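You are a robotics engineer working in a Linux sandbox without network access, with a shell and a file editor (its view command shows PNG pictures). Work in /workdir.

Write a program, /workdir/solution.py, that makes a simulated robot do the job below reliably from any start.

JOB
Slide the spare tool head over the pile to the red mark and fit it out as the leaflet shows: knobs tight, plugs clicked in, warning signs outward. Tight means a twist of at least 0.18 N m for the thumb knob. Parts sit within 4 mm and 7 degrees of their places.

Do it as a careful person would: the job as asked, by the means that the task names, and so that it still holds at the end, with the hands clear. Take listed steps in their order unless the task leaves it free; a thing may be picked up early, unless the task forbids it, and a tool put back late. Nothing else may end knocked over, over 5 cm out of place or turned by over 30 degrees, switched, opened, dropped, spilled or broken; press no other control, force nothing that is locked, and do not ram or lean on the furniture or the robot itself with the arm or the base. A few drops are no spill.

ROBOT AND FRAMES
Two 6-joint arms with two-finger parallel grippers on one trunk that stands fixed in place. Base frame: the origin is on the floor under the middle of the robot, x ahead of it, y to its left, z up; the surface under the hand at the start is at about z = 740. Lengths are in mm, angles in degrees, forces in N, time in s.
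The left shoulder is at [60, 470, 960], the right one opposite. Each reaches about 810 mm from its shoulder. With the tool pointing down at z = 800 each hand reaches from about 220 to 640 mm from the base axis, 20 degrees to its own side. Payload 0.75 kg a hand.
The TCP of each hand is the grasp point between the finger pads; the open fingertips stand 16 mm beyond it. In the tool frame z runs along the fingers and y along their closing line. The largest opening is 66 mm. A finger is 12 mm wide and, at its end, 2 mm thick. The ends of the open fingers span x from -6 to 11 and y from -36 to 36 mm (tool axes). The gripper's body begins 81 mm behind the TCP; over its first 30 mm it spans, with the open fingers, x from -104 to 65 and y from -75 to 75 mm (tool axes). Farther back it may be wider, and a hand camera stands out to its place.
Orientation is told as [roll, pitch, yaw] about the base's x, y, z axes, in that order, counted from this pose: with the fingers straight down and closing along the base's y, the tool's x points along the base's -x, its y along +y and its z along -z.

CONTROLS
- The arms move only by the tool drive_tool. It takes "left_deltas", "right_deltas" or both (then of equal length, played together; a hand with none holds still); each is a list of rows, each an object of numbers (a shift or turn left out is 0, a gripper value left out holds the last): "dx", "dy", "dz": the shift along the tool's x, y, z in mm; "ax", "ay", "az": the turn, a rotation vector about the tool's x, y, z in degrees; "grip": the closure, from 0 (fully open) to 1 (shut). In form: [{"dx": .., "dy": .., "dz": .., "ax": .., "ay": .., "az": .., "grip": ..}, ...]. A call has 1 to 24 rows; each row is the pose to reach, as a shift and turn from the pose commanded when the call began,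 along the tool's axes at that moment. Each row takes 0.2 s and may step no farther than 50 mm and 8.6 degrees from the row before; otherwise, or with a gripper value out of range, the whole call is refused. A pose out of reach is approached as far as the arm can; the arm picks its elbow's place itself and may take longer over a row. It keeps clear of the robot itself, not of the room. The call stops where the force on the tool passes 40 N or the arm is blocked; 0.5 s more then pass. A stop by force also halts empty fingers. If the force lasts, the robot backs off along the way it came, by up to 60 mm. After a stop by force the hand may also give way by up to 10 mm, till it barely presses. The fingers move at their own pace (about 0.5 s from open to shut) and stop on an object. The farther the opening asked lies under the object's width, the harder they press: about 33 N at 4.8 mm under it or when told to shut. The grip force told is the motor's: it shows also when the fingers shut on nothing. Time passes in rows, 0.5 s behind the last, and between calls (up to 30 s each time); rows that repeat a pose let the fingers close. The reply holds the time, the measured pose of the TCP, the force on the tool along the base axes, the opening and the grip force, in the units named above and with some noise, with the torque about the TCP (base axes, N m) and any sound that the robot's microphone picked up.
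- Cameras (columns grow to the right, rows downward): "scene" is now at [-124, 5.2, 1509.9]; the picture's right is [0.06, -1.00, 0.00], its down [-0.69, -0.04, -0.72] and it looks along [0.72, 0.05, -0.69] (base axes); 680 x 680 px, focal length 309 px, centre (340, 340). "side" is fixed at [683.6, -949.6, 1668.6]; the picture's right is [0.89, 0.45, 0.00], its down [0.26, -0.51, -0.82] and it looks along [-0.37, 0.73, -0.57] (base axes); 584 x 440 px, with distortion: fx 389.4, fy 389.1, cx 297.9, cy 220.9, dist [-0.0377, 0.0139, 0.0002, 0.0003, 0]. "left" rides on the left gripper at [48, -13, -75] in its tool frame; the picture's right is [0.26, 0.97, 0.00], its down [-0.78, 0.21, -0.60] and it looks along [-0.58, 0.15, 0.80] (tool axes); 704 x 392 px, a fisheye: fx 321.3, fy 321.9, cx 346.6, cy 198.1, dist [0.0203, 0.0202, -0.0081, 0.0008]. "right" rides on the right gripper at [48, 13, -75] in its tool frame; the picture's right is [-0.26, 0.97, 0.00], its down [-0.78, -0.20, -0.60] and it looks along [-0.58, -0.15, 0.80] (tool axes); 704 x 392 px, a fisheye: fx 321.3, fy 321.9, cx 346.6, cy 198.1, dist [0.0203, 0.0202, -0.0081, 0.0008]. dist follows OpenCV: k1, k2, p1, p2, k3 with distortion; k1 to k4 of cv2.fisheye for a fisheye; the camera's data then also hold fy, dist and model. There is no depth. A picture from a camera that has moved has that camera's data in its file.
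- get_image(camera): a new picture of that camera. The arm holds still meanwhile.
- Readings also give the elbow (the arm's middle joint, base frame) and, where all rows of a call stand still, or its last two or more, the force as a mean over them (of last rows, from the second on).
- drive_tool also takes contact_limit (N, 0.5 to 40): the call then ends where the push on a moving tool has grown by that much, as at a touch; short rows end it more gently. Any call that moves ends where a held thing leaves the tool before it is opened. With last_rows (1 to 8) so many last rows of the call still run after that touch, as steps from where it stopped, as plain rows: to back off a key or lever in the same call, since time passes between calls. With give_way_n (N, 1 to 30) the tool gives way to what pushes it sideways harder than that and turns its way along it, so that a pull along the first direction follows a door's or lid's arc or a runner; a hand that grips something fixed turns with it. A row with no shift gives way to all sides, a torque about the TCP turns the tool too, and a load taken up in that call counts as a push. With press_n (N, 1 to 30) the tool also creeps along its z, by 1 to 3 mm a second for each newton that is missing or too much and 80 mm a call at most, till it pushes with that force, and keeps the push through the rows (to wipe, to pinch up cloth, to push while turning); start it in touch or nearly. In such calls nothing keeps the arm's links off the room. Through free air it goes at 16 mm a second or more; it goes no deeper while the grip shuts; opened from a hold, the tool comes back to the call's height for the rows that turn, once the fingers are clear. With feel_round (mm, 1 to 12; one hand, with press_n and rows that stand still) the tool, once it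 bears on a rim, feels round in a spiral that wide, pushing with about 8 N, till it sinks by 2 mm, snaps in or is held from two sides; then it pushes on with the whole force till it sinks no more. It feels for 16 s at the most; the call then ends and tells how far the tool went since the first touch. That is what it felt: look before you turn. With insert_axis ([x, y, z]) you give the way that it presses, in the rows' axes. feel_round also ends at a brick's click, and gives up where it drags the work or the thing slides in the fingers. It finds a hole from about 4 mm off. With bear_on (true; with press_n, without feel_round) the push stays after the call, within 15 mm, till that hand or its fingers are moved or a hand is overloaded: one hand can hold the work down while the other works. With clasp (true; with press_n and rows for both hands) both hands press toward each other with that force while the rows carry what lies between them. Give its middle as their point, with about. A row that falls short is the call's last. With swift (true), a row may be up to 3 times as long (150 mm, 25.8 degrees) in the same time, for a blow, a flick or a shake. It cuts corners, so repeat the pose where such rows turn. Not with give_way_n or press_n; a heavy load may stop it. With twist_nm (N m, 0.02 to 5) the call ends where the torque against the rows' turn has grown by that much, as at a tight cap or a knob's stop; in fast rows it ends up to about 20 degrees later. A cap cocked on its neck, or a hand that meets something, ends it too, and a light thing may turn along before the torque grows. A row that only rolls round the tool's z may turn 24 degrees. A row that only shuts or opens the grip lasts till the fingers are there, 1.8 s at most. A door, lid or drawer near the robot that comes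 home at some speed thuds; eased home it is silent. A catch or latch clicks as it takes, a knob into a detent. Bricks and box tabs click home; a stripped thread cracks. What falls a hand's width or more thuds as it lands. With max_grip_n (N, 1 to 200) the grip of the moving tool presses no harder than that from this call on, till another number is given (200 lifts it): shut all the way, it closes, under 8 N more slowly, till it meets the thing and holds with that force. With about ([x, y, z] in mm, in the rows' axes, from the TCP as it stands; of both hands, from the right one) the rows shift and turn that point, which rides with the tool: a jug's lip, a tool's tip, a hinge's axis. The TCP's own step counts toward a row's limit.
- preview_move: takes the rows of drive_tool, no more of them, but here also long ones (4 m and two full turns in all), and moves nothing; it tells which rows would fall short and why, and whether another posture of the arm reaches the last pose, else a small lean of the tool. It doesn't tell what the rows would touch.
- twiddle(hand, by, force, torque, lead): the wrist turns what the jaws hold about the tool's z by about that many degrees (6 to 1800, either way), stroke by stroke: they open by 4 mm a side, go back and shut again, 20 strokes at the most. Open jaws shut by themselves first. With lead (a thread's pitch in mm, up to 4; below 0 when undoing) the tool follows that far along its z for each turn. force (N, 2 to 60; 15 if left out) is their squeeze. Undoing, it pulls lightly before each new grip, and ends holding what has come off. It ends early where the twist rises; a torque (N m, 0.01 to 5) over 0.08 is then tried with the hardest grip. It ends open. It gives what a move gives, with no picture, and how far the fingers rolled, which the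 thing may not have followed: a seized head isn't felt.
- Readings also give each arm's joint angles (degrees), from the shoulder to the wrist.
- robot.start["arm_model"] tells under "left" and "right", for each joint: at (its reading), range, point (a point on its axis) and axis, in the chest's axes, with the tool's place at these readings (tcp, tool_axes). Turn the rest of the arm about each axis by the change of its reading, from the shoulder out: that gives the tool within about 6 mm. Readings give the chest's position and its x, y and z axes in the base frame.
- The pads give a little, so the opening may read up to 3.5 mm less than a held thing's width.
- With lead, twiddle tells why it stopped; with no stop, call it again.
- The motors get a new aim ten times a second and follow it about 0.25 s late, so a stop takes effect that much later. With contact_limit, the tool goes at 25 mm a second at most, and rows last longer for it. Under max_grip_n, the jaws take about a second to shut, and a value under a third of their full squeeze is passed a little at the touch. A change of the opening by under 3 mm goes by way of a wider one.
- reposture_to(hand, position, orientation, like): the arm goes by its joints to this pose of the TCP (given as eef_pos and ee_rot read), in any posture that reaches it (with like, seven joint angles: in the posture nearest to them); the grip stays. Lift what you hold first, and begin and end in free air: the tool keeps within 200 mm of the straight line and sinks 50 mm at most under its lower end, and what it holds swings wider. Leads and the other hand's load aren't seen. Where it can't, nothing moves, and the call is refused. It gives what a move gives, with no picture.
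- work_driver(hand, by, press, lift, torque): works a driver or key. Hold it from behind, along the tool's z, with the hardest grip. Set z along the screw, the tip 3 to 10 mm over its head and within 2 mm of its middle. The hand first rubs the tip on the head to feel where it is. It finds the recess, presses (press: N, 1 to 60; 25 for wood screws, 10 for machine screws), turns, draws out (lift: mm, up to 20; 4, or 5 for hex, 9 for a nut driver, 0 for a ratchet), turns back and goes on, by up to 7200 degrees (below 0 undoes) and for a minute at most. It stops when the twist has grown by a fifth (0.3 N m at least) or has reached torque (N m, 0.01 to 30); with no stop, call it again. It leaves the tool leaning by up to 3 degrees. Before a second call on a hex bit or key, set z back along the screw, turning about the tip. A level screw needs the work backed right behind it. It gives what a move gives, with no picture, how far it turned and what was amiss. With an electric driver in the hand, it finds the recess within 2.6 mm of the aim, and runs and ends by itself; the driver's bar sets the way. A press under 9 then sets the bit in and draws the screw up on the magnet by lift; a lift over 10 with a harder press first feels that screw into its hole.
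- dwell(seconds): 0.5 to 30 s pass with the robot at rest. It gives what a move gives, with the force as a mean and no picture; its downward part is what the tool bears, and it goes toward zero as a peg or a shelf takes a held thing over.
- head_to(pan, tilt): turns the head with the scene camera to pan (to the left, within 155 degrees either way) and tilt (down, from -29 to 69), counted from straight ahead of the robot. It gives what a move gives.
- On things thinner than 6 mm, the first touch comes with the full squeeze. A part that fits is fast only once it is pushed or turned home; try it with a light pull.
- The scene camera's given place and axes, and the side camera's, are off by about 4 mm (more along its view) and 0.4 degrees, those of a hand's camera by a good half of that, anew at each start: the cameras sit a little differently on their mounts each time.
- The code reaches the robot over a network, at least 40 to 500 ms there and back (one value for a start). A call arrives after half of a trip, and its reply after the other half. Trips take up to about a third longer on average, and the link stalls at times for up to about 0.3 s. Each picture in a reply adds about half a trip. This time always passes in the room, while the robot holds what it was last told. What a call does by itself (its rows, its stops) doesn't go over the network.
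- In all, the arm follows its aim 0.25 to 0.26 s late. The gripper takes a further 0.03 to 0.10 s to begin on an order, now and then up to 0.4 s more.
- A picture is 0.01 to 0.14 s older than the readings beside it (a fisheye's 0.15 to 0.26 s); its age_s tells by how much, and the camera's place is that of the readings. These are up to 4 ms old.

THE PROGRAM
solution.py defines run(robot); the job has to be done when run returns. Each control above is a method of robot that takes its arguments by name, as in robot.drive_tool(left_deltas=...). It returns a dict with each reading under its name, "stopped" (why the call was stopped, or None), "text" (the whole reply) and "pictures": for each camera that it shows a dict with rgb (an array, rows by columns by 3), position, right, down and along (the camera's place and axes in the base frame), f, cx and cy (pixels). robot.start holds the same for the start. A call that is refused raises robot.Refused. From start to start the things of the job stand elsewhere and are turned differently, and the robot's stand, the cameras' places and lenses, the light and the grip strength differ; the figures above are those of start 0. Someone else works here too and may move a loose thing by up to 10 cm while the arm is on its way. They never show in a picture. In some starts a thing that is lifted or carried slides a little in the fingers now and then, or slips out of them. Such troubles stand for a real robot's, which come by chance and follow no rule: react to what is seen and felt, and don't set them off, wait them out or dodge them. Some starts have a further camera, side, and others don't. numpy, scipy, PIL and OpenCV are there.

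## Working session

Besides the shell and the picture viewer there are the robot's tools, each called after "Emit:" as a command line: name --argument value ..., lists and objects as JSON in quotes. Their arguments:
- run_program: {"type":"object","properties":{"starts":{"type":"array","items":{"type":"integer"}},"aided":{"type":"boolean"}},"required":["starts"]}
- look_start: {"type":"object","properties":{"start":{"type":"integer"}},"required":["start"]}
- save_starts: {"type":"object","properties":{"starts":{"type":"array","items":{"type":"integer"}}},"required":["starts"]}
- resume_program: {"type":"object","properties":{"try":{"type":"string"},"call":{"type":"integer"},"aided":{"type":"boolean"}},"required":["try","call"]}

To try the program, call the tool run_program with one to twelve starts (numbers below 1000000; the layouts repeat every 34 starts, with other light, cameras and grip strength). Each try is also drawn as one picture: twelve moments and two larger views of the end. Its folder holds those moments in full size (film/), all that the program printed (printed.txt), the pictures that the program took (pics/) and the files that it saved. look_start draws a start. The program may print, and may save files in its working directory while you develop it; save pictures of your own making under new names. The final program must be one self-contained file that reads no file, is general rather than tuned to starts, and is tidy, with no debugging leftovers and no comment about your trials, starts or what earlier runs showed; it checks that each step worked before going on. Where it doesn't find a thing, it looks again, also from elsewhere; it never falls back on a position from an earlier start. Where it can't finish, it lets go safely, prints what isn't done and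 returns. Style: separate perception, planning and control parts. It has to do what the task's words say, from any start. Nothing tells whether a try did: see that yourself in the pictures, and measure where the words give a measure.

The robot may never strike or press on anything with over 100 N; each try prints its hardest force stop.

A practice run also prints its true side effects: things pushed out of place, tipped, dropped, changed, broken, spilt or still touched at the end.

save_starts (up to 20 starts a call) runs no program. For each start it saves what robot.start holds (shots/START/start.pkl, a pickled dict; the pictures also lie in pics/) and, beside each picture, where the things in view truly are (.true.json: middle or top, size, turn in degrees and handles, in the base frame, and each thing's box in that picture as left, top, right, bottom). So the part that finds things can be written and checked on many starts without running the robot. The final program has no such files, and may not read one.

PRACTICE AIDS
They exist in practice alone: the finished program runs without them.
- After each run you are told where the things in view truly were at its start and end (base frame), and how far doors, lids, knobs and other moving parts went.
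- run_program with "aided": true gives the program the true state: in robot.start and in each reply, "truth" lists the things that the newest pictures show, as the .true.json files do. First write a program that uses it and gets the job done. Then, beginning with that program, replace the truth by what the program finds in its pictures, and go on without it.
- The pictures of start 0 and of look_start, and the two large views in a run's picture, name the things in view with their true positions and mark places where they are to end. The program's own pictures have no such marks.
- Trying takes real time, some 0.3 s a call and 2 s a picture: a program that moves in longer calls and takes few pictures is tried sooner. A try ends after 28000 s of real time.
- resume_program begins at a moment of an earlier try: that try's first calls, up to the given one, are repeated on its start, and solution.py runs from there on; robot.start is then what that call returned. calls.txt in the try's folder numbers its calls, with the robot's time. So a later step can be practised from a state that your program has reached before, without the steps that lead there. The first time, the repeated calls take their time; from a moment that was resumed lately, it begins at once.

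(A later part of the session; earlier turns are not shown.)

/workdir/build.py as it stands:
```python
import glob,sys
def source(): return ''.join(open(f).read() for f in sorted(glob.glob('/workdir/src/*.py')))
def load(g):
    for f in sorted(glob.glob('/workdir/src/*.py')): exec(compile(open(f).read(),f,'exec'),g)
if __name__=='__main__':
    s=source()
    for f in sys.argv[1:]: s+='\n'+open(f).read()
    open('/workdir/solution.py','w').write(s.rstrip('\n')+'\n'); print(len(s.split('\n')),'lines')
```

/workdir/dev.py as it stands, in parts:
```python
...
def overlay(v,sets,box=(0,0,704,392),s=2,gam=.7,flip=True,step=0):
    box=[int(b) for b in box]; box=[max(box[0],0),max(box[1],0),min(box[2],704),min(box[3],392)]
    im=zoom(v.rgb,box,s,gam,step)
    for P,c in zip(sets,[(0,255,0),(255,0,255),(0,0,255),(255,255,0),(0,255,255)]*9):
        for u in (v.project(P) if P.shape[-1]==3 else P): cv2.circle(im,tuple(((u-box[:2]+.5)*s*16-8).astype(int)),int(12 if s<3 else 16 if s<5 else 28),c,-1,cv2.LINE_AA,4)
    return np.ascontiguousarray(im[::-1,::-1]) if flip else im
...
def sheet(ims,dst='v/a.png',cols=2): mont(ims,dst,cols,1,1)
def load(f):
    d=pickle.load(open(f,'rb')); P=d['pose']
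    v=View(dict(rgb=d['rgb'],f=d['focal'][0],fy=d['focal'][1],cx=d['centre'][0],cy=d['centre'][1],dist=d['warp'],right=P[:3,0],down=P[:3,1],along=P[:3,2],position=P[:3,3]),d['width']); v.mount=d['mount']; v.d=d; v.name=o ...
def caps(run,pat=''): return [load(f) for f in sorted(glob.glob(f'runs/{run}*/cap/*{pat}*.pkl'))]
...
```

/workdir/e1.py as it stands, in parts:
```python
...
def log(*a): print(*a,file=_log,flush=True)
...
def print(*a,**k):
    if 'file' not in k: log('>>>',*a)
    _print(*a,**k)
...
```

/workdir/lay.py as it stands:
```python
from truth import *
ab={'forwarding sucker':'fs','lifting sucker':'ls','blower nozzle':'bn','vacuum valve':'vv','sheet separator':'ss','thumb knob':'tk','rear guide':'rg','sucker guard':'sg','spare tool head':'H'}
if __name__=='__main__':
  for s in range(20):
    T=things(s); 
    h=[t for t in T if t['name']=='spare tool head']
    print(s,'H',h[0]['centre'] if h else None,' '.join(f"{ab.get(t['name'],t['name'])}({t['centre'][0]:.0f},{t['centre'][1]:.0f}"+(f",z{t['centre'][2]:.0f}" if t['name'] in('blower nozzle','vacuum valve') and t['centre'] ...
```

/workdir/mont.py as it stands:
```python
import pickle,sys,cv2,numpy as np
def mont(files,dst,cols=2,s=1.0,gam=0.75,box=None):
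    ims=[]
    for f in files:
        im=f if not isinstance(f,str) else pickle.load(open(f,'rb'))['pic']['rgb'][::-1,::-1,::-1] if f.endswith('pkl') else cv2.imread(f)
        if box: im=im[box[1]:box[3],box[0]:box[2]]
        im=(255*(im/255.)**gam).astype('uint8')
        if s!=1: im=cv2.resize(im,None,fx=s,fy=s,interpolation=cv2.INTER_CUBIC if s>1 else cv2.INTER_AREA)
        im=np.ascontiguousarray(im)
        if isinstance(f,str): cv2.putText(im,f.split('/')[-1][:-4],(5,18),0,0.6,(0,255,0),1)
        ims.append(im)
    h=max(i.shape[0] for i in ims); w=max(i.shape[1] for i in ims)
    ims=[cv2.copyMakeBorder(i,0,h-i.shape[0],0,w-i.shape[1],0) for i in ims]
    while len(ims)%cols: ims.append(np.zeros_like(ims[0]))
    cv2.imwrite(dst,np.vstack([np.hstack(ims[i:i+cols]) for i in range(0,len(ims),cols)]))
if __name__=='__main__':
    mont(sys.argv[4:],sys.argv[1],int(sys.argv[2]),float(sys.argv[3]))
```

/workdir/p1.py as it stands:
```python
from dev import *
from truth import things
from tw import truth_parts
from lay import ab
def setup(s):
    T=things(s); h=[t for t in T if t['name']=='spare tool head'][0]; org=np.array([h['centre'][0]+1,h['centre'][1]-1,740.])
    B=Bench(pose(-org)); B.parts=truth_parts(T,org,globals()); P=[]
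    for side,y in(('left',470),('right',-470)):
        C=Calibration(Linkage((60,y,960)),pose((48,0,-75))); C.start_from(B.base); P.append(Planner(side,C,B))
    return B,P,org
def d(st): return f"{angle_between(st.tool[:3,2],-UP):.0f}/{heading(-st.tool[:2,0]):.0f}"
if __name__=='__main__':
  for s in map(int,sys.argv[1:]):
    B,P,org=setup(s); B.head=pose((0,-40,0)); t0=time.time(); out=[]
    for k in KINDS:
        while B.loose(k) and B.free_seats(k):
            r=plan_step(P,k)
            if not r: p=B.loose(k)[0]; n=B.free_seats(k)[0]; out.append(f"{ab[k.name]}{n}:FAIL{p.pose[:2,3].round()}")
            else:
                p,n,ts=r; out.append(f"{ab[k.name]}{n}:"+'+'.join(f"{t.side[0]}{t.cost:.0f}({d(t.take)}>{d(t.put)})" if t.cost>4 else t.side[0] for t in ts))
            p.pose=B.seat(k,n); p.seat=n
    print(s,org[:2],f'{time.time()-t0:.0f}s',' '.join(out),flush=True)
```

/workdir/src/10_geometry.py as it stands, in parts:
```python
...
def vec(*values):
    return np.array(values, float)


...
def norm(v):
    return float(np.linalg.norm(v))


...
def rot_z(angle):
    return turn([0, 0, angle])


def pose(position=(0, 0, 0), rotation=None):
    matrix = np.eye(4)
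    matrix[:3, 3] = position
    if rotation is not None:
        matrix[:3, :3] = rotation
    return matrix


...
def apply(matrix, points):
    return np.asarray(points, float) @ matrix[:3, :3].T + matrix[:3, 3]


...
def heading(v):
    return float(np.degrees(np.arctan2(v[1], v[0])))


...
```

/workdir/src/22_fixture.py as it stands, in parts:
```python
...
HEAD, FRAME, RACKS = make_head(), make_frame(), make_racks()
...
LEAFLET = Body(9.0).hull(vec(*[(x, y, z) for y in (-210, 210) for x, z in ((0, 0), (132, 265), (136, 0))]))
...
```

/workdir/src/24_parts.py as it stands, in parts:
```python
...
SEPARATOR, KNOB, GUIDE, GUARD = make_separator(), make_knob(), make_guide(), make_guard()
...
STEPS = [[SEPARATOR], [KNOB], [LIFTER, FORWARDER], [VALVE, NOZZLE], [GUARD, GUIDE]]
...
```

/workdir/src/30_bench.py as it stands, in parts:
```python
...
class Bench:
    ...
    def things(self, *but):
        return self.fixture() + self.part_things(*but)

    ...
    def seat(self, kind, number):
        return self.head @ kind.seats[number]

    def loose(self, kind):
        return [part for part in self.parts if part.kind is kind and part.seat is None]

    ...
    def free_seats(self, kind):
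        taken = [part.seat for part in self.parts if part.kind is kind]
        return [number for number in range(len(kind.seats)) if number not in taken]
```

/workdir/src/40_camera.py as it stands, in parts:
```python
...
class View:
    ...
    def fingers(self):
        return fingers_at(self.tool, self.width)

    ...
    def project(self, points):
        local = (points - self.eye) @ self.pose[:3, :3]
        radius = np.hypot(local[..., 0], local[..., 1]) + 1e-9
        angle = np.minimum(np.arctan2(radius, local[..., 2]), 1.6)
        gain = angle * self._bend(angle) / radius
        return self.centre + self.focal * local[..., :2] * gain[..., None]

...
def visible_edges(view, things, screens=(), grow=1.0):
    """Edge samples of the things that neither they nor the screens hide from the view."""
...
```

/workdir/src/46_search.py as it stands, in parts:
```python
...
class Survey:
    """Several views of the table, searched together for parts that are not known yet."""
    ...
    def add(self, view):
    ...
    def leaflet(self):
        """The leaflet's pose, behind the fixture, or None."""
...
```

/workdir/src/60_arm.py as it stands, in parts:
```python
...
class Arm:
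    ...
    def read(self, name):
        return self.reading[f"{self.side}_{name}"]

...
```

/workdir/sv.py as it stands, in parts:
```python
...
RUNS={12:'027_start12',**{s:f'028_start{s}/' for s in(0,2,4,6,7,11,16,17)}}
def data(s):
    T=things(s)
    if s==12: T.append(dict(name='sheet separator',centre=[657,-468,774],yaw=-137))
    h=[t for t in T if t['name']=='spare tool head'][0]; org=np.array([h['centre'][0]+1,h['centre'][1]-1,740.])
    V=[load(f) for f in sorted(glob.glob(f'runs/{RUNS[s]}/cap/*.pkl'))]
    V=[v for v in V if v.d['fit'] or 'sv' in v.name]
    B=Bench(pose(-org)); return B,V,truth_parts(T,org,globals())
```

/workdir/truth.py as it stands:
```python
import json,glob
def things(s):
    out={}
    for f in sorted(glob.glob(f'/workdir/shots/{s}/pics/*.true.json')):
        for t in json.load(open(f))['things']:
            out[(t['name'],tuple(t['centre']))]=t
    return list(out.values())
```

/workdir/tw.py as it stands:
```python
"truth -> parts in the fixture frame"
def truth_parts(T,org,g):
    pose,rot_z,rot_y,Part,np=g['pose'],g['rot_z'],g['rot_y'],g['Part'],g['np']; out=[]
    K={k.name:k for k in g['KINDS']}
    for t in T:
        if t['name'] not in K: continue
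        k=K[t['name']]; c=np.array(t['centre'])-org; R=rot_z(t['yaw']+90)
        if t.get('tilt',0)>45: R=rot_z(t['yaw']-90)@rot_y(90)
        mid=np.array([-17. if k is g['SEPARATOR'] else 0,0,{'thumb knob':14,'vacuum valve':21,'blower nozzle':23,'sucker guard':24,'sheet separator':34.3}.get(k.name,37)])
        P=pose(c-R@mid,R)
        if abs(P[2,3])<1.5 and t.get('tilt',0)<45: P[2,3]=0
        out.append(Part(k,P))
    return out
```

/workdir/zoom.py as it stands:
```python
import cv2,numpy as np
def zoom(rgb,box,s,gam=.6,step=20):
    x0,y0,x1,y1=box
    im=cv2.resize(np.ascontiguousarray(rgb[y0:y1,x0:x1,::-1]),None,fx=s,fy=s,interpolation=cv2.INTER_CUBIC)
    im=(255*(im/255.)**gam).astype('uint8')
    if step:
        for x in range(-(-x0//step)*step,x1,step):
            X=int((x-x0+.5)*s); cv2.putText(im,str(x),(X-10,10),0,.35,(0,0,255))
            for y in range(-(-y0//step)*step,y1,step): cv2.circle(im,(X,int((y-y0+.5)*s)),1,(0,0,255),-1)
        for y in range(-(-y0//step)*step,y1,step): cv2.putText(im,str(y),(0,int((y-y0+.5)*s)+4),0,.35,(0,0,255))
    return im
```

```bash
cd /workdir && awk '/== rg 1 left/{c++} c==1' runs/031_start3/log.txt | head -24 | cut -c1-150;  awk '/== rg 1 right/{c++} c==1' runs/031_start8/log.txt | head -32 | cut -c1-150; awk '/== sg 0/{c++} c==1' runs/031_start3/log.txt | grep -v settle| head -36 | cut -c1-150
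```

```text
== rg 1 left 1 g 24 20/-40 20/-0 cost 0.7 t 1547.6
   [176] pre [-0.6 0.1 0.5 0.1 -0.4 0.2] 0.74 134 cam (0.61, 214)
   [177] pre [-0.1 0.2 0.5 0.1 -0.8 0.3] 0.65 139 cam (0.62, 150)
   [178] held [1.0 -0.8 -1.9 -0.4 -0.9 -0.1] 0.65 125 cam 0.63 w 25.2
   [179] held [-0.2 -0.1 0.4 -0.0 0.3 0.3] 0.55 123 cam 0.68 w 25.2
   settle [0.0 0.0 55.1] [0.3 -0.1 0.2]
   [180] held [-0.4 0.1 -1.1 -0.1 0.5 -1.0] 0.63 125 cam 0.66 w 25.2
   settle [0.0 0.0 55.1] [1.4 -0.6 1.9]
   tip to [0.0 0.0 46.1] [6.0 -1.8 54.4] [7.0, -4.1, 15.3]
   [181] held [0.4 0.1 0.9 -0.3 4.3 -0.4] 0.63 124 cam 0.66 w 25.2
   tip to [0.0 0.0 56.1] [-1.4 -0.8 53.4] [-11.9, 7.5, -1.8]
   tip to [0.0 0.0 55.1] [-2.4 0.2 52.1] [-12.2, 7.1, -2.9]
   [182] held [0.3 -0.0 -0.2 -0.4 -0.3 -1.0] 0.57 122 cam 0.67 w 25.2
   settle [0.0 0.0 55.1] [-0.1 0.5 -0.5]
   [183] held [-0.9 -0.1 -2.5 0.5 -0.9 1.6] 0.67 127 cam 0.66 w 25.2
   settle [0.0 0.0 55.1] [1.1 0.4 0.8]
   tip to [0.0 0.0 46.1] [3.9 -1.0 55.5] [6.6, -2.7, 15.7]
   [184] held [-0.9 0.2 4.4 -0.7 7.6 -0.2] 0.7 126 cam 0.62 w 25.5
   tip to [0.0 0.0 56.1] [-1.3 -0.5 56.7] [-10.7, 6.5, -1.7]
   tip to [1.0 0.0 55.1] [1.6 -0.2 55.7] [-11.3, 6.6, -2.0]
   [185] held [-0.0 -0.0 -0.0 0.2 0.3 0.3] 0.69 126 cam 0.66 w 25.5
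   settle [1.0 0.0 55.1] [0.1 -0.1 0.1]
   [186] held [-0.2 0.0 0.2 -0.1 -0.2 -0.3] 0.67 124 cam 0.64 w 25.5
   settle [1.0 0.0 55.1] [-1.0 0.6 -1.0]
== rg 1 right 1 g 24 20/-0 20/-0 cost 0.7 t 1298.8
   [156] pre [-0.0 0.1 0.6 -0.3 -0.2 -0.4] 0.66 103 cam (0.59, 87)
   [157] pre [0.5 -0.2 0.7 -0.4 -0.3 -0.6] 0.55 110 cam None
   [158] held [0.4 0.6 -1.1 0.9 -0.9 1.5] 0.63 127 cam 0.61 w 25.3
   [159] held [-0.2 -0.0 0.3 0.0 -0.1 -0.8] 0.66 127 cam 0.58 w 25.3
   settle [0.0 0.0 55.1] [1.3 -0.4 1.2]
   [160] held [-0.3 -0.1 0.3 -0.1 2.0 1.1] 0.59 127 cam 0.58 w 25.3
   settle [0.0 0.0 55.1] [0.5 0.1 0.3]
   tip to [0.0 0.0 46.1] [3.2 0.6 52.9] [8.3, 10.8, 14.4]
   [161] held [-2.1 0.1 2.6 0.2 4.1 -0.5] 0.66 109 cam 0.57 w 25.3
   tip to [0.0 0.0 56.1] [-1.2 -0.6 51.8] [-13.2, -15.4, -4.6]
   tip to [0.0 0.0 55.1] [-0.1 0.7 54.8] [-14.9, -15.9, -3.6]
   [162] held [1.6 -0.1 -3.7 -0.3 -2.4 0.3] 0.71 129 cam 0.55 w 25.3
   [163] held [0.2 0.1 -0.6 0.1 -0.5 0.1] 0.56 129 cam 0.6 w 25.3
   settle [0.0 0.0 55.1] [1.0 1.5 2.3]
   [164] held [0.1 0.0 -0.4 0.2 -0.6 0.3] 0.64 129 cam 0.62 w 25.3
   settle [0.0 0.0 55.1] [0.7 0.1 1.2]
   tip to [0.0 0.0 46.1] [3.2 0.8 54.4] [5.7, 9.5, 13.9]
   [165] held [-0.1 -0.3 2.1 -0.1 3.3 0.4] 0.63 128 cam 0.6 w 25.3
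   tip to [0.0 0.0 56.1] [-2.0 -0.7 51.7] [-12.3, -14.5, -3.0]
   tip to [1.0 0.0 55.1] [-1.9 0.2 51.6] [-15.2, -15.6, -1.1]
   [166] held [-0.4 0.1 -0.5 0.2 -0.5 -0.2] 0.64 127 cam 0.58 w 25.3
   settle [1.0 0.0 55.1] [1.2 -0.2 1.5]
   [167] held [0.4 0.2 -1.4 -0.0 -1.3 -0.5] 0.63 129 cam 0.58 w 25.3
   settle [1.0 0.0 55.1] [-0.1 -0.9 -0.8]
   tip to [1.0 0.0 46.1] [3.5 0.1 54.6] [5.6, 9.0, 11.8]
   [168] held [0.9 0.0 1.1 0.3 1.1 -0.5] 0.65 121 cam 0.58 w 25.3
   tip to [1.0 0.0 56.1] [-1.3 -0.7 52.9] [-11.0, -12.5, -3.7]
   settle [0.5 0.9 55.1] [0.9 0.7 0.9]
   [169] held [-2.2 -0.1 3.1 0.0 5.6 0.7] 0.69 123 cam 0.56 w 25.3
   settle [0.5 0.9 55.1] [0.8 -0.2 0.8]
   tip to [0.5 0.9 46.1] [3.6 1.6 51.1] [6.8, 9.6, 13.2]
== sg 0 right 1 g 33 50/90 50/90 cost 3.2 t 1319.6
   [142] pre [-0.8 0.4 0.1 -0.0 0.3 -0.3] 0.7 122 cam (0.71, 104)
   [143] pre [0.1 0.7 0.3 0.2 0.0 0.6] 0.67 86 cam (0.64, 62)
   [144] held [0.5 0.5 -1.7 0.1 -0.5 -0.4] 0.81 113 cam 0.7 w 3.0
   [145] held [0.1 -0.2 0.2 -0.1 0.1 0.5] 0.75 113 cam 0.79 w 3.0
   [146] held [0.4 -0.0 -0.4 0.0 0.2 0.2] 0.77 113 cam 0.79 w 3.0
   tip to [0.0 0.0 7.9] [1.8 1.9 14.7] [6.4, 4.4, 8.3]
   [147] held [0.4 0.2 -1.1 -0.5 -0.3 -0.2] 0.74 115 cam 0.77 w 3.0
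   tip to [0.0 0.0 17.9] [1.0 1.0 21.2] [-16.2, -15.5, -0.4]
   [148] held [0.1 0.1 -0.2 0.7 0.1 -0.2] 0.75 111 cam 0.76 w 3.0
   tip to [0.0 0.0 7.9] [3.3 4.5 14.8] [13.5, 10.3, 10.7]
   [149] held [-0.8 -0.3 1.1 -0.4 0.2 0.3] 0.79 113 cam 0.77 w 3.0
   tip to [0.0 0.0 17.9] [0.3 0.6 20.3] [-11.2, -11.1, -3.3]
   [150] held [0.7 0.2 -0.8 0.5 0.4 -0.3] 0.76 112 cam 0.8 w 3.0
   tip to [1.0 0.0 7.9] [2.6 4.7 14.7] [12.1, 9.6, 9.9]
   [151] held [0.0 0.0 -0.2 -0.3 -0.2 0.1] 0.79 110 cam 0.77 w 3.0
   tip to [1.0 0.0 17.9] [1.5 0.2 19.9] [-14.2, -13.6, -2.1]
   [152] held [0.1 0.1 -0.1 0.4 -0.2 -0.2] 0.75 110 cam 0.77 w 3.0
   tip to [0.5 0.9 7.9] [1.7 5.1 14.8] [9.9, 7.6, 7.8]
   [153] held [-0.1 -0.0 -0.2 -0.2 -0.4 0.1] 0.75 112 cam 0.77 w 3.0
   tip to [0.5 0.9 17.9] [1.7 2.4 20.6] [-15.9, -14.1, -0.3]
   [154] held [0.0 0.0 -0.2 0.1 -0.4 0.0] 0.72 112 cam 0.79 w 3.0
   tip to [-0.5 0.9 7.9] [1.1 3.7 15.0] [14.4, 12.5, 7.4]
   [155] held [0.1 -0.0 0.0 -0.3 -0.1 0.2] 0.75 113 cam 0.77 w 3.0
   tip to [-0.5 0.9 17.9] [1.3 0.4 20.8] [-11.9, -12.4, -3.1]
   [156] held [-0.1 0.0 0.3 0.4 -0.3 -0.3] 0.73 116 cam 0.78 w 3.0
   tip to [-1.0 0.0 7.9] [0.4 2.7 13.6] [15.1, 12.6, 6.1]
   [157] held [-0.2 -0.1 -0.2 -0.3 -1.6 0.2] 0.75 118 cam 0.78 w 3.0
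   tip to [-1.0 0.0 17.9] [-0.2 0.8 22.5] [-10.7, -9.2, -3.7]
   [158] held [0.0 0.1 -0.2 0.2 -0.4 -0.1] 0.75 117 cam 0.79 w 3.0
   tip to [-0.5 -0.9 7.9] [2.7 2.9 15.1] [15.3, 14.5, 7.6]
   [159] held [-0.0 0.1 -0.1 0.2 2.8 -0.2] 0.71 113 cam 0.76 w 3.0
   tip to [-0.5 -0.9 17.9] [2.0 -1.1 21.6] [-13.1, -13.5, -2.0]
   [160] held [-0.2 -0.1 -0.2 -0.1 -0.4 0.2] 0.74 111 cam 0.77 w 3.0
   tip to [0.5 -0.9 7.9] [0.2 -1.5 6.4] [3.2, 3.9, 4.5]
   [161] held [0.3 0.0 -0.1 -0.3 0.5 0.2] 0.69 109 cam 0.73 w 3.0
```

```bash
cd /workdir && cat > t1.py <<'E'
from dev import *
ims=[]
for run,nums in (('031_start3',(180,181,183)),('031_start8',(160,161,164))):
  for v in caps(run,'held'):
    if int(v.name[:3]) in nums:
        th=[(GUIDE.body,v.d['where'])]; c=v.project(apply(v.d['where'],vec(0,0,30))[None])[0]; box=(c[0]-75,c[1]-95,c[0]+75,c[1]+95)
        hd=pose((0,v.d['head'],0))
        ims.append(overlay(v,[visible_edges(v,[(HEAD,hd)],v.fingers()+th)[0],np.zeros((0,3)),visible_edges(v,th,v.fingers())[0]],box,s=3,gam=.55))
sheet(ims,cols=3)
E
python t1.py
```

```text
(no output)
```

View /workdir/v/a.png

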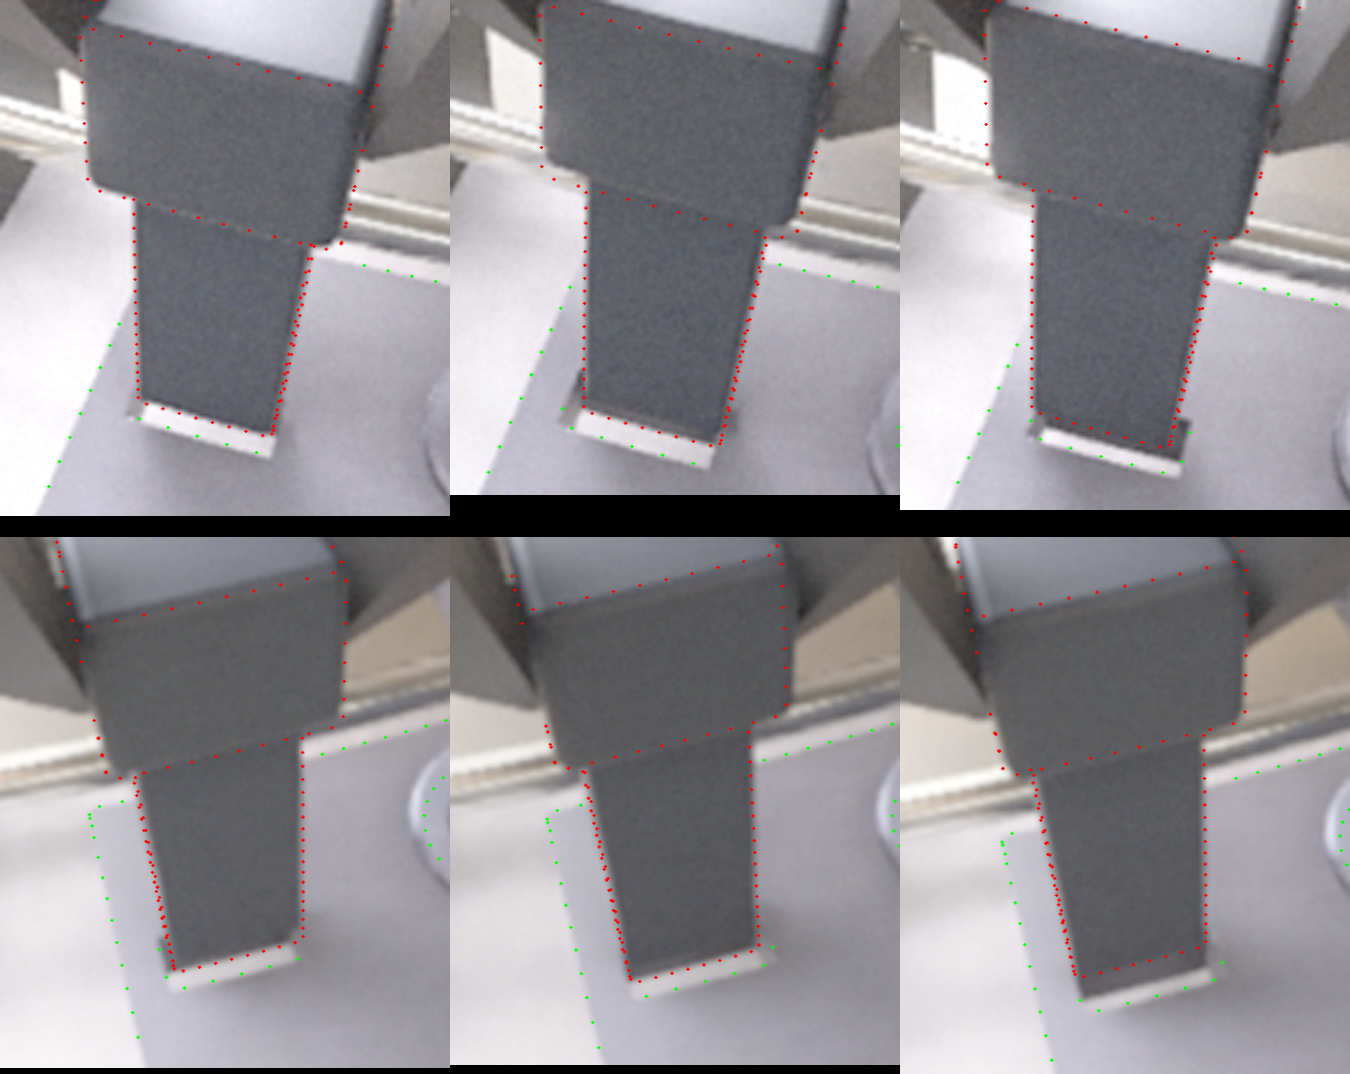

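```bash
cd /workdir && cat > st.py <<'E'
"entry statistics: python st.py RUN.."
import sys,glob,re,numpy as np,collections
np.set_printoptions(suppress=True,precision=1,linewidth=170)
D=collections.defaultdict(list); S=[]
for r in sys.argv[1:]:
  for d in sorted(glob.glob(f'runs/{r}*')):
    L=open(d+'/log.txt').read().split('\n'); k=None
    for i,l in enumerate(L):
        if l.startswith('== '): w=l.split(); k=w[1]; side=w[3][0] if len(w)>3 else ''; first=True
        elif 'tip to' in l and L[i-1].startswith('   settle'):
            n=np.array(re.findall(r'-?\d+\.\d',l),float); s=np.array(re.findall(r'-?\d+\.\d',L[i-1]),float)[3:]
            m=n[3:6]-n[:3]; o=1 if side=='l' else -1
            D[k].append((first,m[2]<2.5,*m,*s,m[1]*o,s[1]*o)); first=False
for k,v in D.items():
    v=np.array(v); f=v[v[:,0]>0]; ok=v[v[:,1]>0]
    print(k,'first',int(f[:,1].sum()),'/',len(f),'all',len(v),'in: mean',ok[:,[2,8,4]].mean(0),'sd',ok[:,2:5].std(0),'hover mean',v[:,[5,9,7]].mean(0),'sd',v[:,5:8].std(0))
E
python st.py 030 031; grep -h -A14 "== tk 1 right" runs/031_start13/log.txt | cut -c1-140; grep -B8 -A3 "T.*\|" /dev/null; awk '/== tighten left/{c++} c==1' runs/031_start9/log.txt | grep -B12 -m1 "== ls" | cut -c1-120;  for r in 3 5 8 9 13 18; do grep -h "twist\|== " runs/031_start$r/log.txt | awk '/twist/{if($2>0.15)printf "%s ", $2; f=$NF; next} /tighten/{printf " | "} END{print "grip",f}'; done
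```

```text
ss first 18 / 20 all 21 in: mean [-0.3  0.3 -0.4] sd [0.6 0.6 0.9] hover mean [-0.   0.1 -0.3] sd [0.4 0.3 0.9]
tk first 16 / 18 all 22 in: mean [0.3 0.1 0.4] sd [0.3 0.4 0.5] hover mean [-0.1 -0.1  0.2] sd [0.5 0.4 1.4]
ls first 16 / 16 all 16 in: mean [-0.   0.3 -0.6] sd [0.6 0.7 1.2] hover mean [-0.2  0.1 -0. ] sd [0.4 0.5 1.1]
fs first 14 / 15 all 16 in: mean [-0.2  0.3 -0.4] sd [0.6 0.5 1. ] hover mean [-0.1  0.  -0. ] sd [0.5 0.4 1. ]
vv first 7 / 7 all 7 in: mean [ 0.2 -0.1  0.5] sd [0.4 0.3 1.2] hover mean [ 0.  -0.  -0.4] sd [0.5 0.5 1.5]
bn first 14 / 14 all 14 in: mean [-0.2 -0.  -0.1] sd [0.4 0.3 0.7] hover mean [-0.1  0.2  0. ] sd [0.4 0.4 0.8]
sg first 6 / 7 all 14 in: mean [-0.3  0.1 -0.4] sd [0.5 0.6 0.8] hover mean [ 0.4 -0.4  0.7] sd [0.7 0.5 1.1]
rg first 11 / 14 all 25 in: mean [-0.2  0.1 -0.5] sd [0.7 0.8 1.7] hover mean [ 0.2  0.1 -0.1] sd [0.7 0.8 1.7]
== tk 1 right 1 g 8 20/60 20/50 cost 1.4 t 401.7
   [56] pre [-0.7 -0.4 0.2 -0.3 -0.0 -0.0] 0.75 139 cam (0.67, 513)
   [57] pre [0.4 -0.0 0.2 -0.3 0.1 -0.0] 0.84 136 cam (0.75, 231)
   [58] held [-0.2 0.2 -0.4 -0.1 0.6 -0.0] 0.78 122 cam 0.76 w 28.5
   [59] held [0.1 -0.1 0.3 -0.0 0.1 0.0] 0.79 120 cam 0.79 w 28.5
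   settle [0.0 0.0 14.8] [-0.4 -0.8 -1.7]
   [60] held [0.0 0.0 -0.1 0.0 -0.0 0.0] 0.71 120 cam 0.79 w 28.5
   settle [0.0 0.0 14.8] [-0.1 0.2 -0.4]
   tip to [0.0 0.0 5.8] [0.3 1.7 9.8] [9.3, 11.8, 12.4]
   [61] held [-0.1 -0.1 0.1 -0.1 0.7 0.0] 0.69 120 cam None w 28.3
   tip to [0.0 0.0 15.8] [-0.6 -0.2 11.0] [-10.6, -12.5, -3.1]
   settle [0.0 0.0 14.8] [0.5 0.6 1.5]
   [62] held [-0.1 0.1 0.2 0.1 -2.0 -0.0] 0.67 120 cam None w 28.5
   settle [0.0 0.0 14.8] [-0.4 -0.7 0.2]
   tip to [0.0 0.0 5.8] [0.6 1.4 10.0] [9.0, 13.1, 11.5]
    twist 0.11 [-4.6, 4.1, -0.3] 28.2 33.1
    twist 0.04 [-4.5, 3.9, 0.6] 28.2 32.5
   [70] seated tk [0.2 -0.2 0.0 -0.4 -0.1 -0.0] z 104.9 0.69 133 cam 0.64
    twist 0.06 [12.5, -12.1, 6.4] 28.2 32.8
    twist 0.07 [6.8, -5.5, 2.9] 28.2 32.9
    twist 0.05 [9.9, -9.2, 4.8] 28.2 33.1
    twist 0.04 [-5.5, 5.7, -2.1] 28.2 32.3
   [71] seated tk [0.1 -0.1 -0.0 -0.2 -0.0 -0.0] z 104.0 0.66 124 cam 0.6
    twist 0.1 [-3.9, 4.3, 0.1] 28.5 33.3
    twist 0.16 [-12.8, 13.4, -1.1] 28.5 33.0
    twist 0.46 [10.2, -10.4, 5.2] 28.5 33.2
    twist 0.25 [-13.5, 14.1, -0.1] 28.2 33.5
== ls 1 left 1 g 8 20/-30 20/-50 cost 1.3 t 769.0
 | 0.44 0.42  | 0.16 0.21 0.35 0.48 grip 33.3
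 | 0.23 0.4 0.5  | 0.46 0.57 grip 33.0
 | 0.4 0.6  | 0.17 0.17 0.18 0.16 0.46 0.66 grip 33.2
 | 0.38 0.35  | 0.16 0.46 0.25 grip 33.5
 | 0.2 0.35 0.25 0.41  | 0.17 0.39 0.46 grip 23.1
 | 0.36 0.37  | 0.23 0.36 0.45 grip 32.9
```

```bash
cd /workdir && grep -n -B2 -A1 "held thing left" runs/031_start9/calls.txt runs/031_start3/calls.txt | cut -c1-420 | head -12; awk '$0 ~ /87[0-9]\.[0-9]/' runs/031_start9/calls.txt | cut -c1-200 | head -5; for r in 030_start3 030_start10 030_start13 030_start15 031_start3 031_start5 031_start8 031_start9 031_start13 031_start18; do echo -n "$r: "; awk '/^== /{k=$2; n=0} /held/{n++; s=$0; gsub(/[\[\]]/," ",s); split(s,a," "); if(n<=2 && (a[3]^2+a[5]^2>7.5 || a[7]^2>12)) printf "%s#%d(%s,%s,%s) ",k,n,a[3],a[5],a[7]} END{print ""}' runs/$r/log.txt; done
```

```text
425 870.4 s drive_tool
426 870.7 s get_image
427 873.7 s drive_tool
428 875.3 s drive_tool
429 876.4 s reposture_to
030_start3: ss#2(0.7,3.3,2.3) ss#2(-0.8,5.3,-8.6) ss#1(5.5,-11.2,25.2) ss#2(-5.9,-4.8,-17.3) 
030_start10: 
030_start13: 
030_start15: 
031_start3: fs#2(1083.5,thud',,in) vv#2(1.3,2.5,-0.2) 
031_start5: bn#1(3.3,-4.2,-6.6) 
031_start8: 
031_start9: tk#2(1.6,2.5,0.0) fs#2(873.7,thud',,in) 
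031_start13: rg#1(0.3,1.4,8.0) rg#2(0.4,-1.9,-6.0) 
031_start18: ss#1(0.2,0.3,-6.1) 
```

View /workdir/runs/031_start9/film.png

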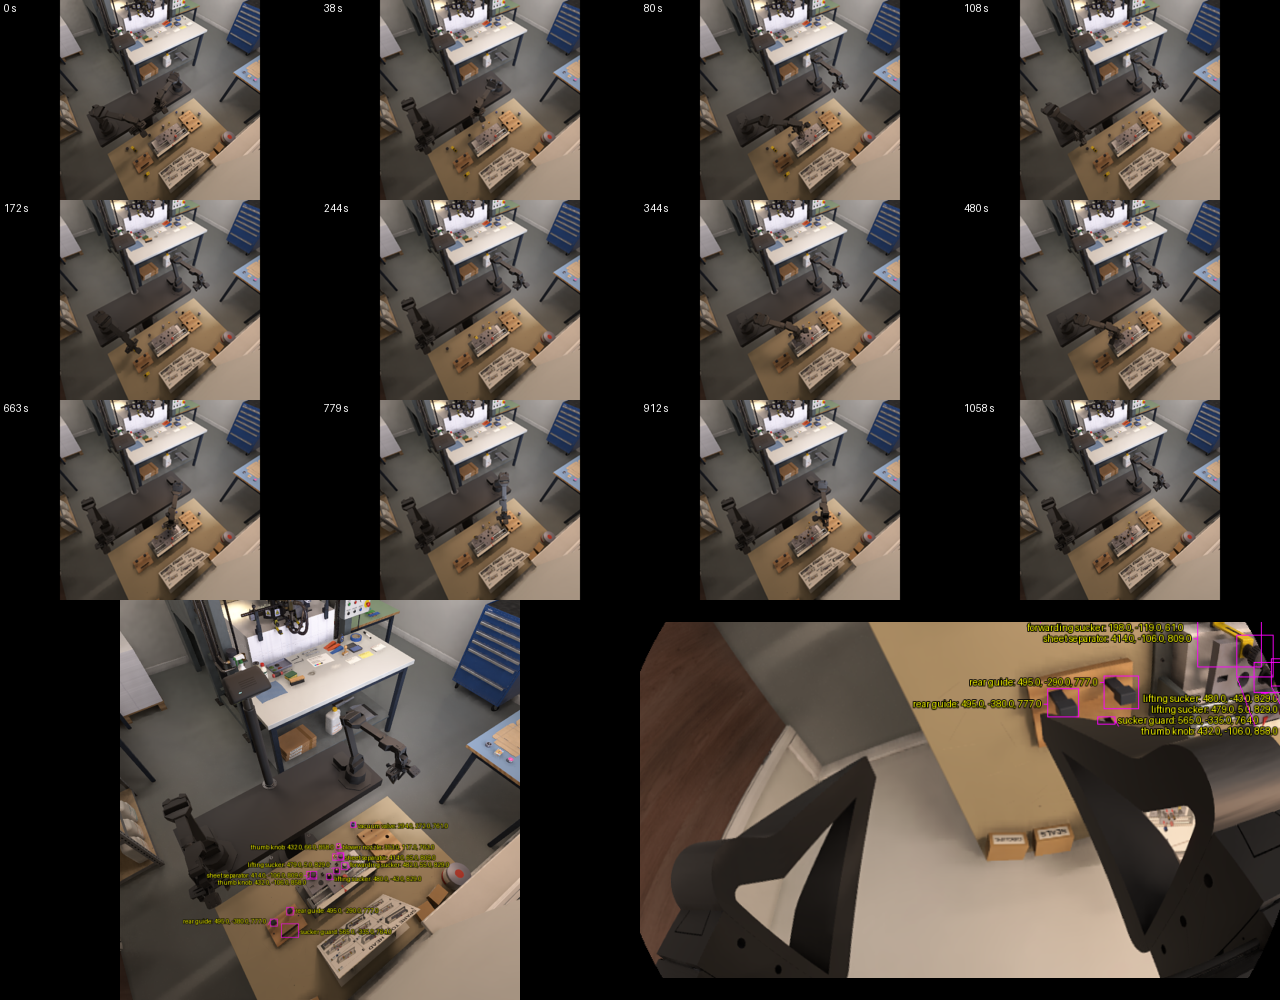

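```bash
cd /workdir
cat > h1.py <<'E'
from p1 import *
from scipy.optimize import minimize
HARD={0:[('ss',144,-178),('bn',158,105)],1:[('ls',200,188)],2:[('fs',125,159)],4:[('fs',119,69)],7:[('ss',124,-145),('tk',159,-215),('fs',156,144)],11:[('bn',140,99)],12:[('fs',123,39),('vv',150,192)],14:[('bn',129,125)],16:[('ss',13,-234)],17:[('ss',159,-310)],19:[('ss',122,-196)]}
def true_leaflet(s,org):
    t=[t for t in things(s) if t['name']=='leaflet'][0]; R=rot_z(t['turn']+90 if 'turn' in t else t['yaw']+90)
    return pose((vec(*t['centre'])-org)*(1,1,0)-R@(66,0,0),R)
def scene(s,a,x,y):
    B,P,org=setup(s); B.head=pose((0,-40,0)); B.leaflet=LEAFLET,true_leaflet(s,org)
    p=min((p for p in B.parts if ab[p.kind.name]==a),key=lambda p:norm(p.pose[:2,3]-(x,y)))
    for step in STEPS:
        if p.kind in step: break
        for k in step:
            for q in B.loose(k): n=B.free_seats(k)[0]; q.pose=B.seat(k,n); q.seat=n
    return B,P,org,p
if __name__=='__main__':
  print([t for t in things(0) if t['name']=='leaflet'])
  for s,L in HARD.items():
    for a,x,y in L:
        B,P,org,p=scene(s,a,x,y)
        print(s,a,org[:2],p.pose[:3,3],'yaw',round(heading(p.pose[:3,0])),'D',[round(norm((p.middle-q.calibration.shoulder)[:2])) for q in P],'az',[round(heading(p.middle-q.calibration.shoulder)) for q in P],'leaflet',B.leaflet[1][:2,3],round(heading(B.leaflet[1][:3,0])))
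E
python h1.py; sed -n 93,252p src/10_geometry.py
```

```text
[]
class Body:
    """A rigid thing: convex solids that hide and block, and the edges it shows."""

    def __init__(self, step):
        self.step = step            # spacing of the edge samples
        self.hulls = []             # (plane normals, plane offsets)
        self.drums = []             # upright cylinders: x, y, radius, z0, z1
        self.flanks = []            # cone flanks: x, y, r0, z0, r1, z1
        self.hull_corners = []
        self.points, self.tangents = np.zeros((0, 3)), np.zeros((0, 3))
        self.faces = np.zeros((0, 2, 3))    # the normals beside an edge that shows only in outline
        self.corners = np.zeros((0, 3))

    def _add_edge(self, points, tangents, faces=0.0):
        self.points = np.vstack([self.points, points])
        self.tangents = np.vstack([self.tangents, tangents])
        self.faces = np.vstack([self.faces, faces + np.zeros((len(points), 2, 3))])

    def _include(self, corners):
        self.corners = np.vstack([self.corners, corners])
        self.half = np.ptp(self.corners, axis=0) / 2
        self.middle, self.radius = self.corners.min(0) + self.half, norm(self.half)

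    def lines(self, corners, closed=False):
        corners = np.array(corners, float)
        ends = np.roll(corners, -1, 0) if closed else corners[1:]
        for a, b in zip(corners, ends):
            count = max(1, round(norm(b - a) / self.step))
            share = (np.arange(count)[:, None] + 0.5) / count
            self._add_edge(a + share * (b - a), np.tile(unit(b - a), (count, 1)))
        return self

    def rectangle(self, xs, ys, z):
        return self.lines([(xs[i], ys[j], z) for i, j in ((0, 0), (1, 0), (1, 1), (0, 1))], True)

    def circle(self, x, y, z, radius, slopes=np.zeros((2, 2))):
        """A level circle. With the (outward, upward) normals beside it, it shows only in outline."""
        count = max(14, round(2 * np.pi * radius / min(self.step, 3.0)))
        a = np.arange(count) * 2 * np.pi / count
        out = np.c_[np.cos(a), np.sin(a), 0 * a]
        self._add_edge((x, y, z) + radius * out, np.cross(UP, out),
                       out[:, None] * slopes[:, :1] + UP * slopes[:, 1:])
        return self

    def hull(self, corners):
        planes = np.unique(ConvexHull(corners).equations.round(6), axis=0)
        self.hulls.append((planes[:, :3], -planes[:, 3]))
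        self.hull_corners.append(corners)
        self._include(corners)
        return self

    def box(self, xs, ys, zs, edges=True):
        self.hull(np.array(list(itertools.product(xs, ys, zs)), float))
        if edges:
            self.rectangle(xs, ys, zs[0]).rectangle(xs, ys, zs[1])
            for x, y in itertools.product(xs, ys):
                self.lines([(x, y, zs[0]), (x, y, zs[1])])
        return self

    def lathe(self, profile, x=0.0, y=0.0):
        """A turned solid, from points (radius, z, colour from there on) that run upward."""
        points = vec((0, profile[0][1]), *[point[:2] for point in profile], (0, profile[-1][1]))
        slopes = unit(np.diff(points, axis=0)[:, ::-1] * (1, -1))
        for i, (radius, z, colour) in enumerate(profile):
            same = colour == profile[max(i - 1, 0)][2]
            self.circle(x, y, z, radius, slopes[i:i + 2] * same)
            self._include([(x + u * radius, y + v * radius, z) for u in (1, -1) for v in (1, -1)])
        for (r0, z0, _), (r1, z1, _) in zip(profile, profile[1:]):
            if z1 > z0 + 0.7:
                self.flanks.append((x, y, r0, z0, r1, z1))
                slices = 1 + int(min(abs(r1 - r0) / 1.6, (z1 - z0) / 1.4))
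                zs, rs = np.linspace(z0, z1, slices + 1), np.linspace(r0, r1, slices + 1)
                self.drums += [(x, y, min(rs[i:i + 2]), *zs[i:i + 2]) for i in range(slices)]
        return self

    def strip(self, section, half):
        """The edges of a section of (x, z) points, drawn out by half to either side."""
        for side in (half, -half):
            self.lines([(x, side, z) for x, z in section], True)
        for x, z in section:
            self.lines([(x, -half, z), (x, half, z)])
        return self

    def outline(self, eye):
        """Edge samples and their tangents, with the flanks' outlines as seen from eye."""
        shown = np.einsum("pfi,pi->pf", self.faces, eye - self.points).prod(1) <= 0
        points, tangents = [self.points[shown]], [self.tangents[shown]]
        for x, y, r0, z0, r1, z1 in self.flanks:
            count = round((z1 - z0) / self.step)
            away = vec(eye[0] - x, eye[1] - y)
            cosine = (r0 + (r1 - r0) * (eye[2] - z0) / (z1 - z0)) / (norm(away) + 1e-9)
            if count == 0 or abs(cosine) > 0.95:
                continue
            share = (np.arange(count)[:, None] + 0.5) / count
            for sign in (1, -1):
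                a = np.arctan2(away[1], away[0]) + sign * np.arccos(cosine)
                low, high = (vec(x + r * np.cos(a), y + r * np.sin(a), z)
                             for r, z in ((r0, z0), (r1, z1)))
                points.append(low + share * (high - low))
                tangents.append(np.tile(unit(high - low), (count, 1)))
        return np.vstack(points), np.vstack(tangents)

    def entries(self, eye, rays, grow=0.0):
        """For each solid, the multiple of each ray at which it enters (inf: it misses)."""
        found = []
        with np.errstate(divide="ignore", invalid="ignore"):
            for normals, offsets in self.hulls:
                rate = rays @ normals.T + 1e-12
                reach = (offsets + grow - normals @ eye) / rate
                near = np.where(rate < 0, reach, 0).max(1).clip(0)
                far = np.where(rate > 0, reach, np.inf).min(1)
                found.append(np.where(near < far, near, np.inf)[None])
            if self.drums:
                x, y, radius, z0, z1 = np.array(self.drums).T[:, :, None]
                dx, dy = eye[0] - x, eye[1] - y
                a = rays[:, 0] ** 2 + rays[:, 1] ** 2 + 1e-12
                b = dx * rays[:, 0] + dy * rays[:, 1]
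                root = np.sqrt(b * b - a * (dx * dx + dy * dy - (radius + grow) ** 2))
                low, high = (z0 - grow - eye[2]) / rays[:, 2], (z1 + grow - eye[2]) / rays[:, 2]
                near = np.maximum((-b - root) / a, np.minimum(low, high)).clip(0)
                far = np.minimum((-b + root) / a, np.maximum(low, high))
                found.append(np.where(near < far, near, np.inf))
        return np.vstack(found)

    def hides(self, eye, points, grow):
        return self.entries(eye, points - eye, grow).min(0) < 1.0

    def skin(self, spacing):
        """Points spread over the outer surface, with the solids' edges among them."""
        found = []
        for corners in self.hull_corners:
            for a, b, c in corners[ConvexHull(corners).simplices]:
                count = int(2 * max(norm(b - a), norm(c - a), norm(c - b)) / spacing) + 1
                i, j = np.triu_indices(count + 1)
                found.append(a + np.outer(i, b - a) / count + np.outer(count - j, c - a) / count)
        for x, y, radius, z0, z1 in self.drums:
            a, z = np.meshgrid(np.linspace(0, 2 * np.pi, 24), np.linspace(z0, z1, 12))
            found.append(np.c_[x + radius * np.cos(a.ravel()), y + radius * np.sin(a.ravel()), z.ravel()])
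        points = np.vstack(found)
        points = points[self.distance(points) > -0.01]
        points = points[np.argsort(-np.linalg.norm(points - points.mean(0), axis=1))]
        return points[np.unique(np.floor(points / spacing), axis=0, return_index=True)[1]]

    def distance(self, points):
        """Distance from each point to the nearest solid (negative inside)."""
        least = np.full(len(points), np.inf)
        for normals, offsets in self.hulls:
            over = points @ normals.T - offsets
            if len(offsets) == 6:
                gap = np.linalg.norm(over.clip(0), axis=1) + over.max(1).clip(None, 0)
            else:
                gap = over.max(1)
            least = np.minimum(least, gap)
        for x, y, radius, z0, z1 in self.drums:
            out = np.hypot(points[:, 0] - x, points[:, 1] - y) - radius
            off = np.maximum(z0 - points[:, 2], points[:, 2] - z1)
            gap = np.hypot(out.clip(0), off.clip(0)) + np.maximum(out, off).clip(None, 0)
            least = np.minimum(least, gap)
        return least
Traceback (most recent call last):
  File "/workdir/h1.py", line 19, in <module>
    B,P,org,p=scene(s,a,x,y)
              ~~~~~^^^^^^^^^
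  File "/workdir/h1.py", line 8, in scene
    B,P,org=setup(s); B.head=pose((0,-40,0)); B.leaflet=LEAFLET,true_leaflet(s,org)
                                                                ~~~~~~~~~~~~^^^^^^^
  File "/workdir/h1.py", line 5, in true_leaflet
    t=[t for t in things(s) if t['name']=='leaflet'][0]; R=rot_z(t['turn']+90 if 'turn' in t else t['yaw']+90)
      ~~~~~~~~~~~~~~~~~~~~~~~~~~~~~~~~~~~~~~~~~~~~~~^^^
IndexError: list index out of range
```

```bash
cd /workdir && python - <<'E'
from truth import things
for s in range(20):
    t=[t for t in things(s) if t['name']=='leaflet']; h=[t for t in things(s) if t['name']=='spare tool head'][0]
    print(s,h['centre'],[(x['centre'],{k:v for k,v in x.items() if k not in('centre','name','box','size')}) for x in t])
E
cat sv.py | head -30; grep -l leaflet runs/*/*.txt runs/*/*.json 2>/dev/null | head -3
```

```text
0 [489.0, 121.0, 836.0] []
1 [539.0, -29.0, 836.0] []
2 [489.0, 21.0, 836.0] []
3 [489.0, 121.0, 836.0] [([768.0, 8.0, 873.0], {'yaw': -92.0, 'tilt': 0, 'foot_top_z': [740.0, 1005.0]})]
4 [539.0, -29.0, 836.0] []
5 [489.0, 71.0, 836.0] []
6 [439.0, 21.0, 836.0] []
7 [539.0, 21.0, 836.0] []
8 [489.0, -179.0, 836.0] []
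9 [489.0, 21.0, 836.0] []
10 [489.0, 21.0, 836.0] []
11 [589.0, 71.0, 836.0] []
12 [589.0, 71.0, 836.0] []
13 [489.0, -29.0, 836.0] []
14 [489.0, 121.0, 836.0] []
15 [489.0, -79.0, 836.0] []
16 [489.0, -29.0, 836.0] []
17 [489.0, 21.0, 836.0] []
18 [489.0, 21.0, 836.0] [([725.0, -84.0, 873.0], {'yaw': -89.0, 'tilt': 0, 'foot_top_z': [740.0, 1005.0]})]
19 [489.0, -79.0, 836.0] []
from dev import *
from truth import things
from tw import truth_parts
from lay import ab
RUNS={12:'027_start12',**{s:f'028_start{s}/' for s in(0,2,4,6,7,11,16,17)}}
def data(s):
    T=things(s)
    if s==12: T.append(dict(name='sheet separator',centre=[657,-468,774],yaw=-137))
    h=[t for t in T if t['name']=='spare tool head'][0]; org=np.array([h['centre'][0]+1,h['centre'][1]-1,740.])
    V=[load(f) for f in sorted(glob.glob(f'runs/{RUNS[s]}/cap/*.pkl'))]
    V=[v for v in V if v.d['fit'] or 'sv' in v.name]
    B=Bench(pose(-org)); return B,V,truth_parts(T,org,globals())
```

```bash
cd /workdir && cat > h0.py <<'E'
from sv import *
out={}
for s in RUNS:
    B,V,T=data(s); S=Survey(B)
    for v in V: S.add(v)
    L=S.leaflet(); out[s]=L; print(s,L[:2,3],heading(L[:3,0]),flush=True)
pickle.dump(out,open('leaflets.pkl','wb'))
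E
python h0.py; python - <<'E'
s=open('/workdir/h1.py').read()
i=s.index('def true_leaflet'); j=s.index('def scene')
s=s[:i]+"LF=pickle.load(open('/workdir/leaflets.pkl','rb'))\ndef true_leaflet(s,org): return LF.get(s,pose((195,-100,0),rot_z(-3)))\n"+s[j:]
s=s.replace("  print([t for t in things(0) if t['name']=='leaflet'])\n","")
open('/workdir/h1.py','w').write(s)
E
python h1.py
```

```text
12 [207. -58.] 4.5
0 [216. -66.] 1.5000000000000002
2 [204. -51.] -11.0
4 [191. -54.] -3.0000000000000004
6 [205. -48.] -6.999999999999999
7 [222. -93.] -2.500000000000001
11 [219. -41.] -2.5000000000000004
16 [ 150. -157.] 1.0000000000000002
17 [ 223. -151.] -3.500000000000001
0 ss [490. 120.] [ 143.91 -177.87    0.  ] yaw -111 D [774, 721] az [-41, 36] leaflet [216. -66.] 2
0 bn [490. 120.] [158. 105.   0.] yaw -117 D [637, 910] az [-23, 50] leaflet [216. -66.] 2
1 ls [540. -30.] [200. 188.   0.] yaw -55 D [748, 926] az [-25, 43] leaflet [ 195. -100.] -3
2 fs [490.  20.] [125. 159.   0.] yaw 90 D [627, 854] az [-28, 49] leaflet [204. -51.] -11
4 fs [540. -30.] [119.  69.   0.] yaw 164 D [738, 786] az [-36, 40] leaflet [191. -54.] -3
7 ss [540.  20.] [ 123.74 -145.03    0.  ] yaw 163 D [863, 707] az [-44, 29] leaflet [222. -93.] -3
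7 tk [540.  20.] [ 159. -215.    0.] yaw 106 D [922, 696] az [-46, 23] leaflet [222. -93.] -3
7 fs [540.  20.] [156. 144.   0.] yaw 90 D [706, 898] az [-26, 45] leaflet [222. -93.] -3
11 bn [590.  70.] [140.  99.   0.] yaw -102 D [735, 926] az [-24, 44] leaflet [219. -41.] -3
12 fs [590.  70.] [123.  39.   0.] yaw 135 D [746, 873] az [-29, 42] leaflet [207. -58.] 4
12 vv [590.  70.] [150. 192.   0.] yaw 75 D [711, 999] az [-17, 47] leaflet [207. -58.] 4
14 bn [490. 120.] [129. 125.   0.] yaw 137 D [603, 908] az [-22, 52] leaflet [ 195. -100.] -3
16 ss [490. -30.] [  13.47 -234.09    0.  ] yaw 156 D [872, 500] az [-58, 23] leaflet [ 150. -157.] 1
17 ss [490.  20.] [ 158.64 -309.65    0.  ] yaw -67 D [945, 614] az [-52, 19] leaflet [ 223. -151.] -4
19 ss [490. -80.] [ 121.74 -195.74    0.  ] yaw 123 D [945, 589] az [-54, 18] leaflet [ 195. -100.] -3
```

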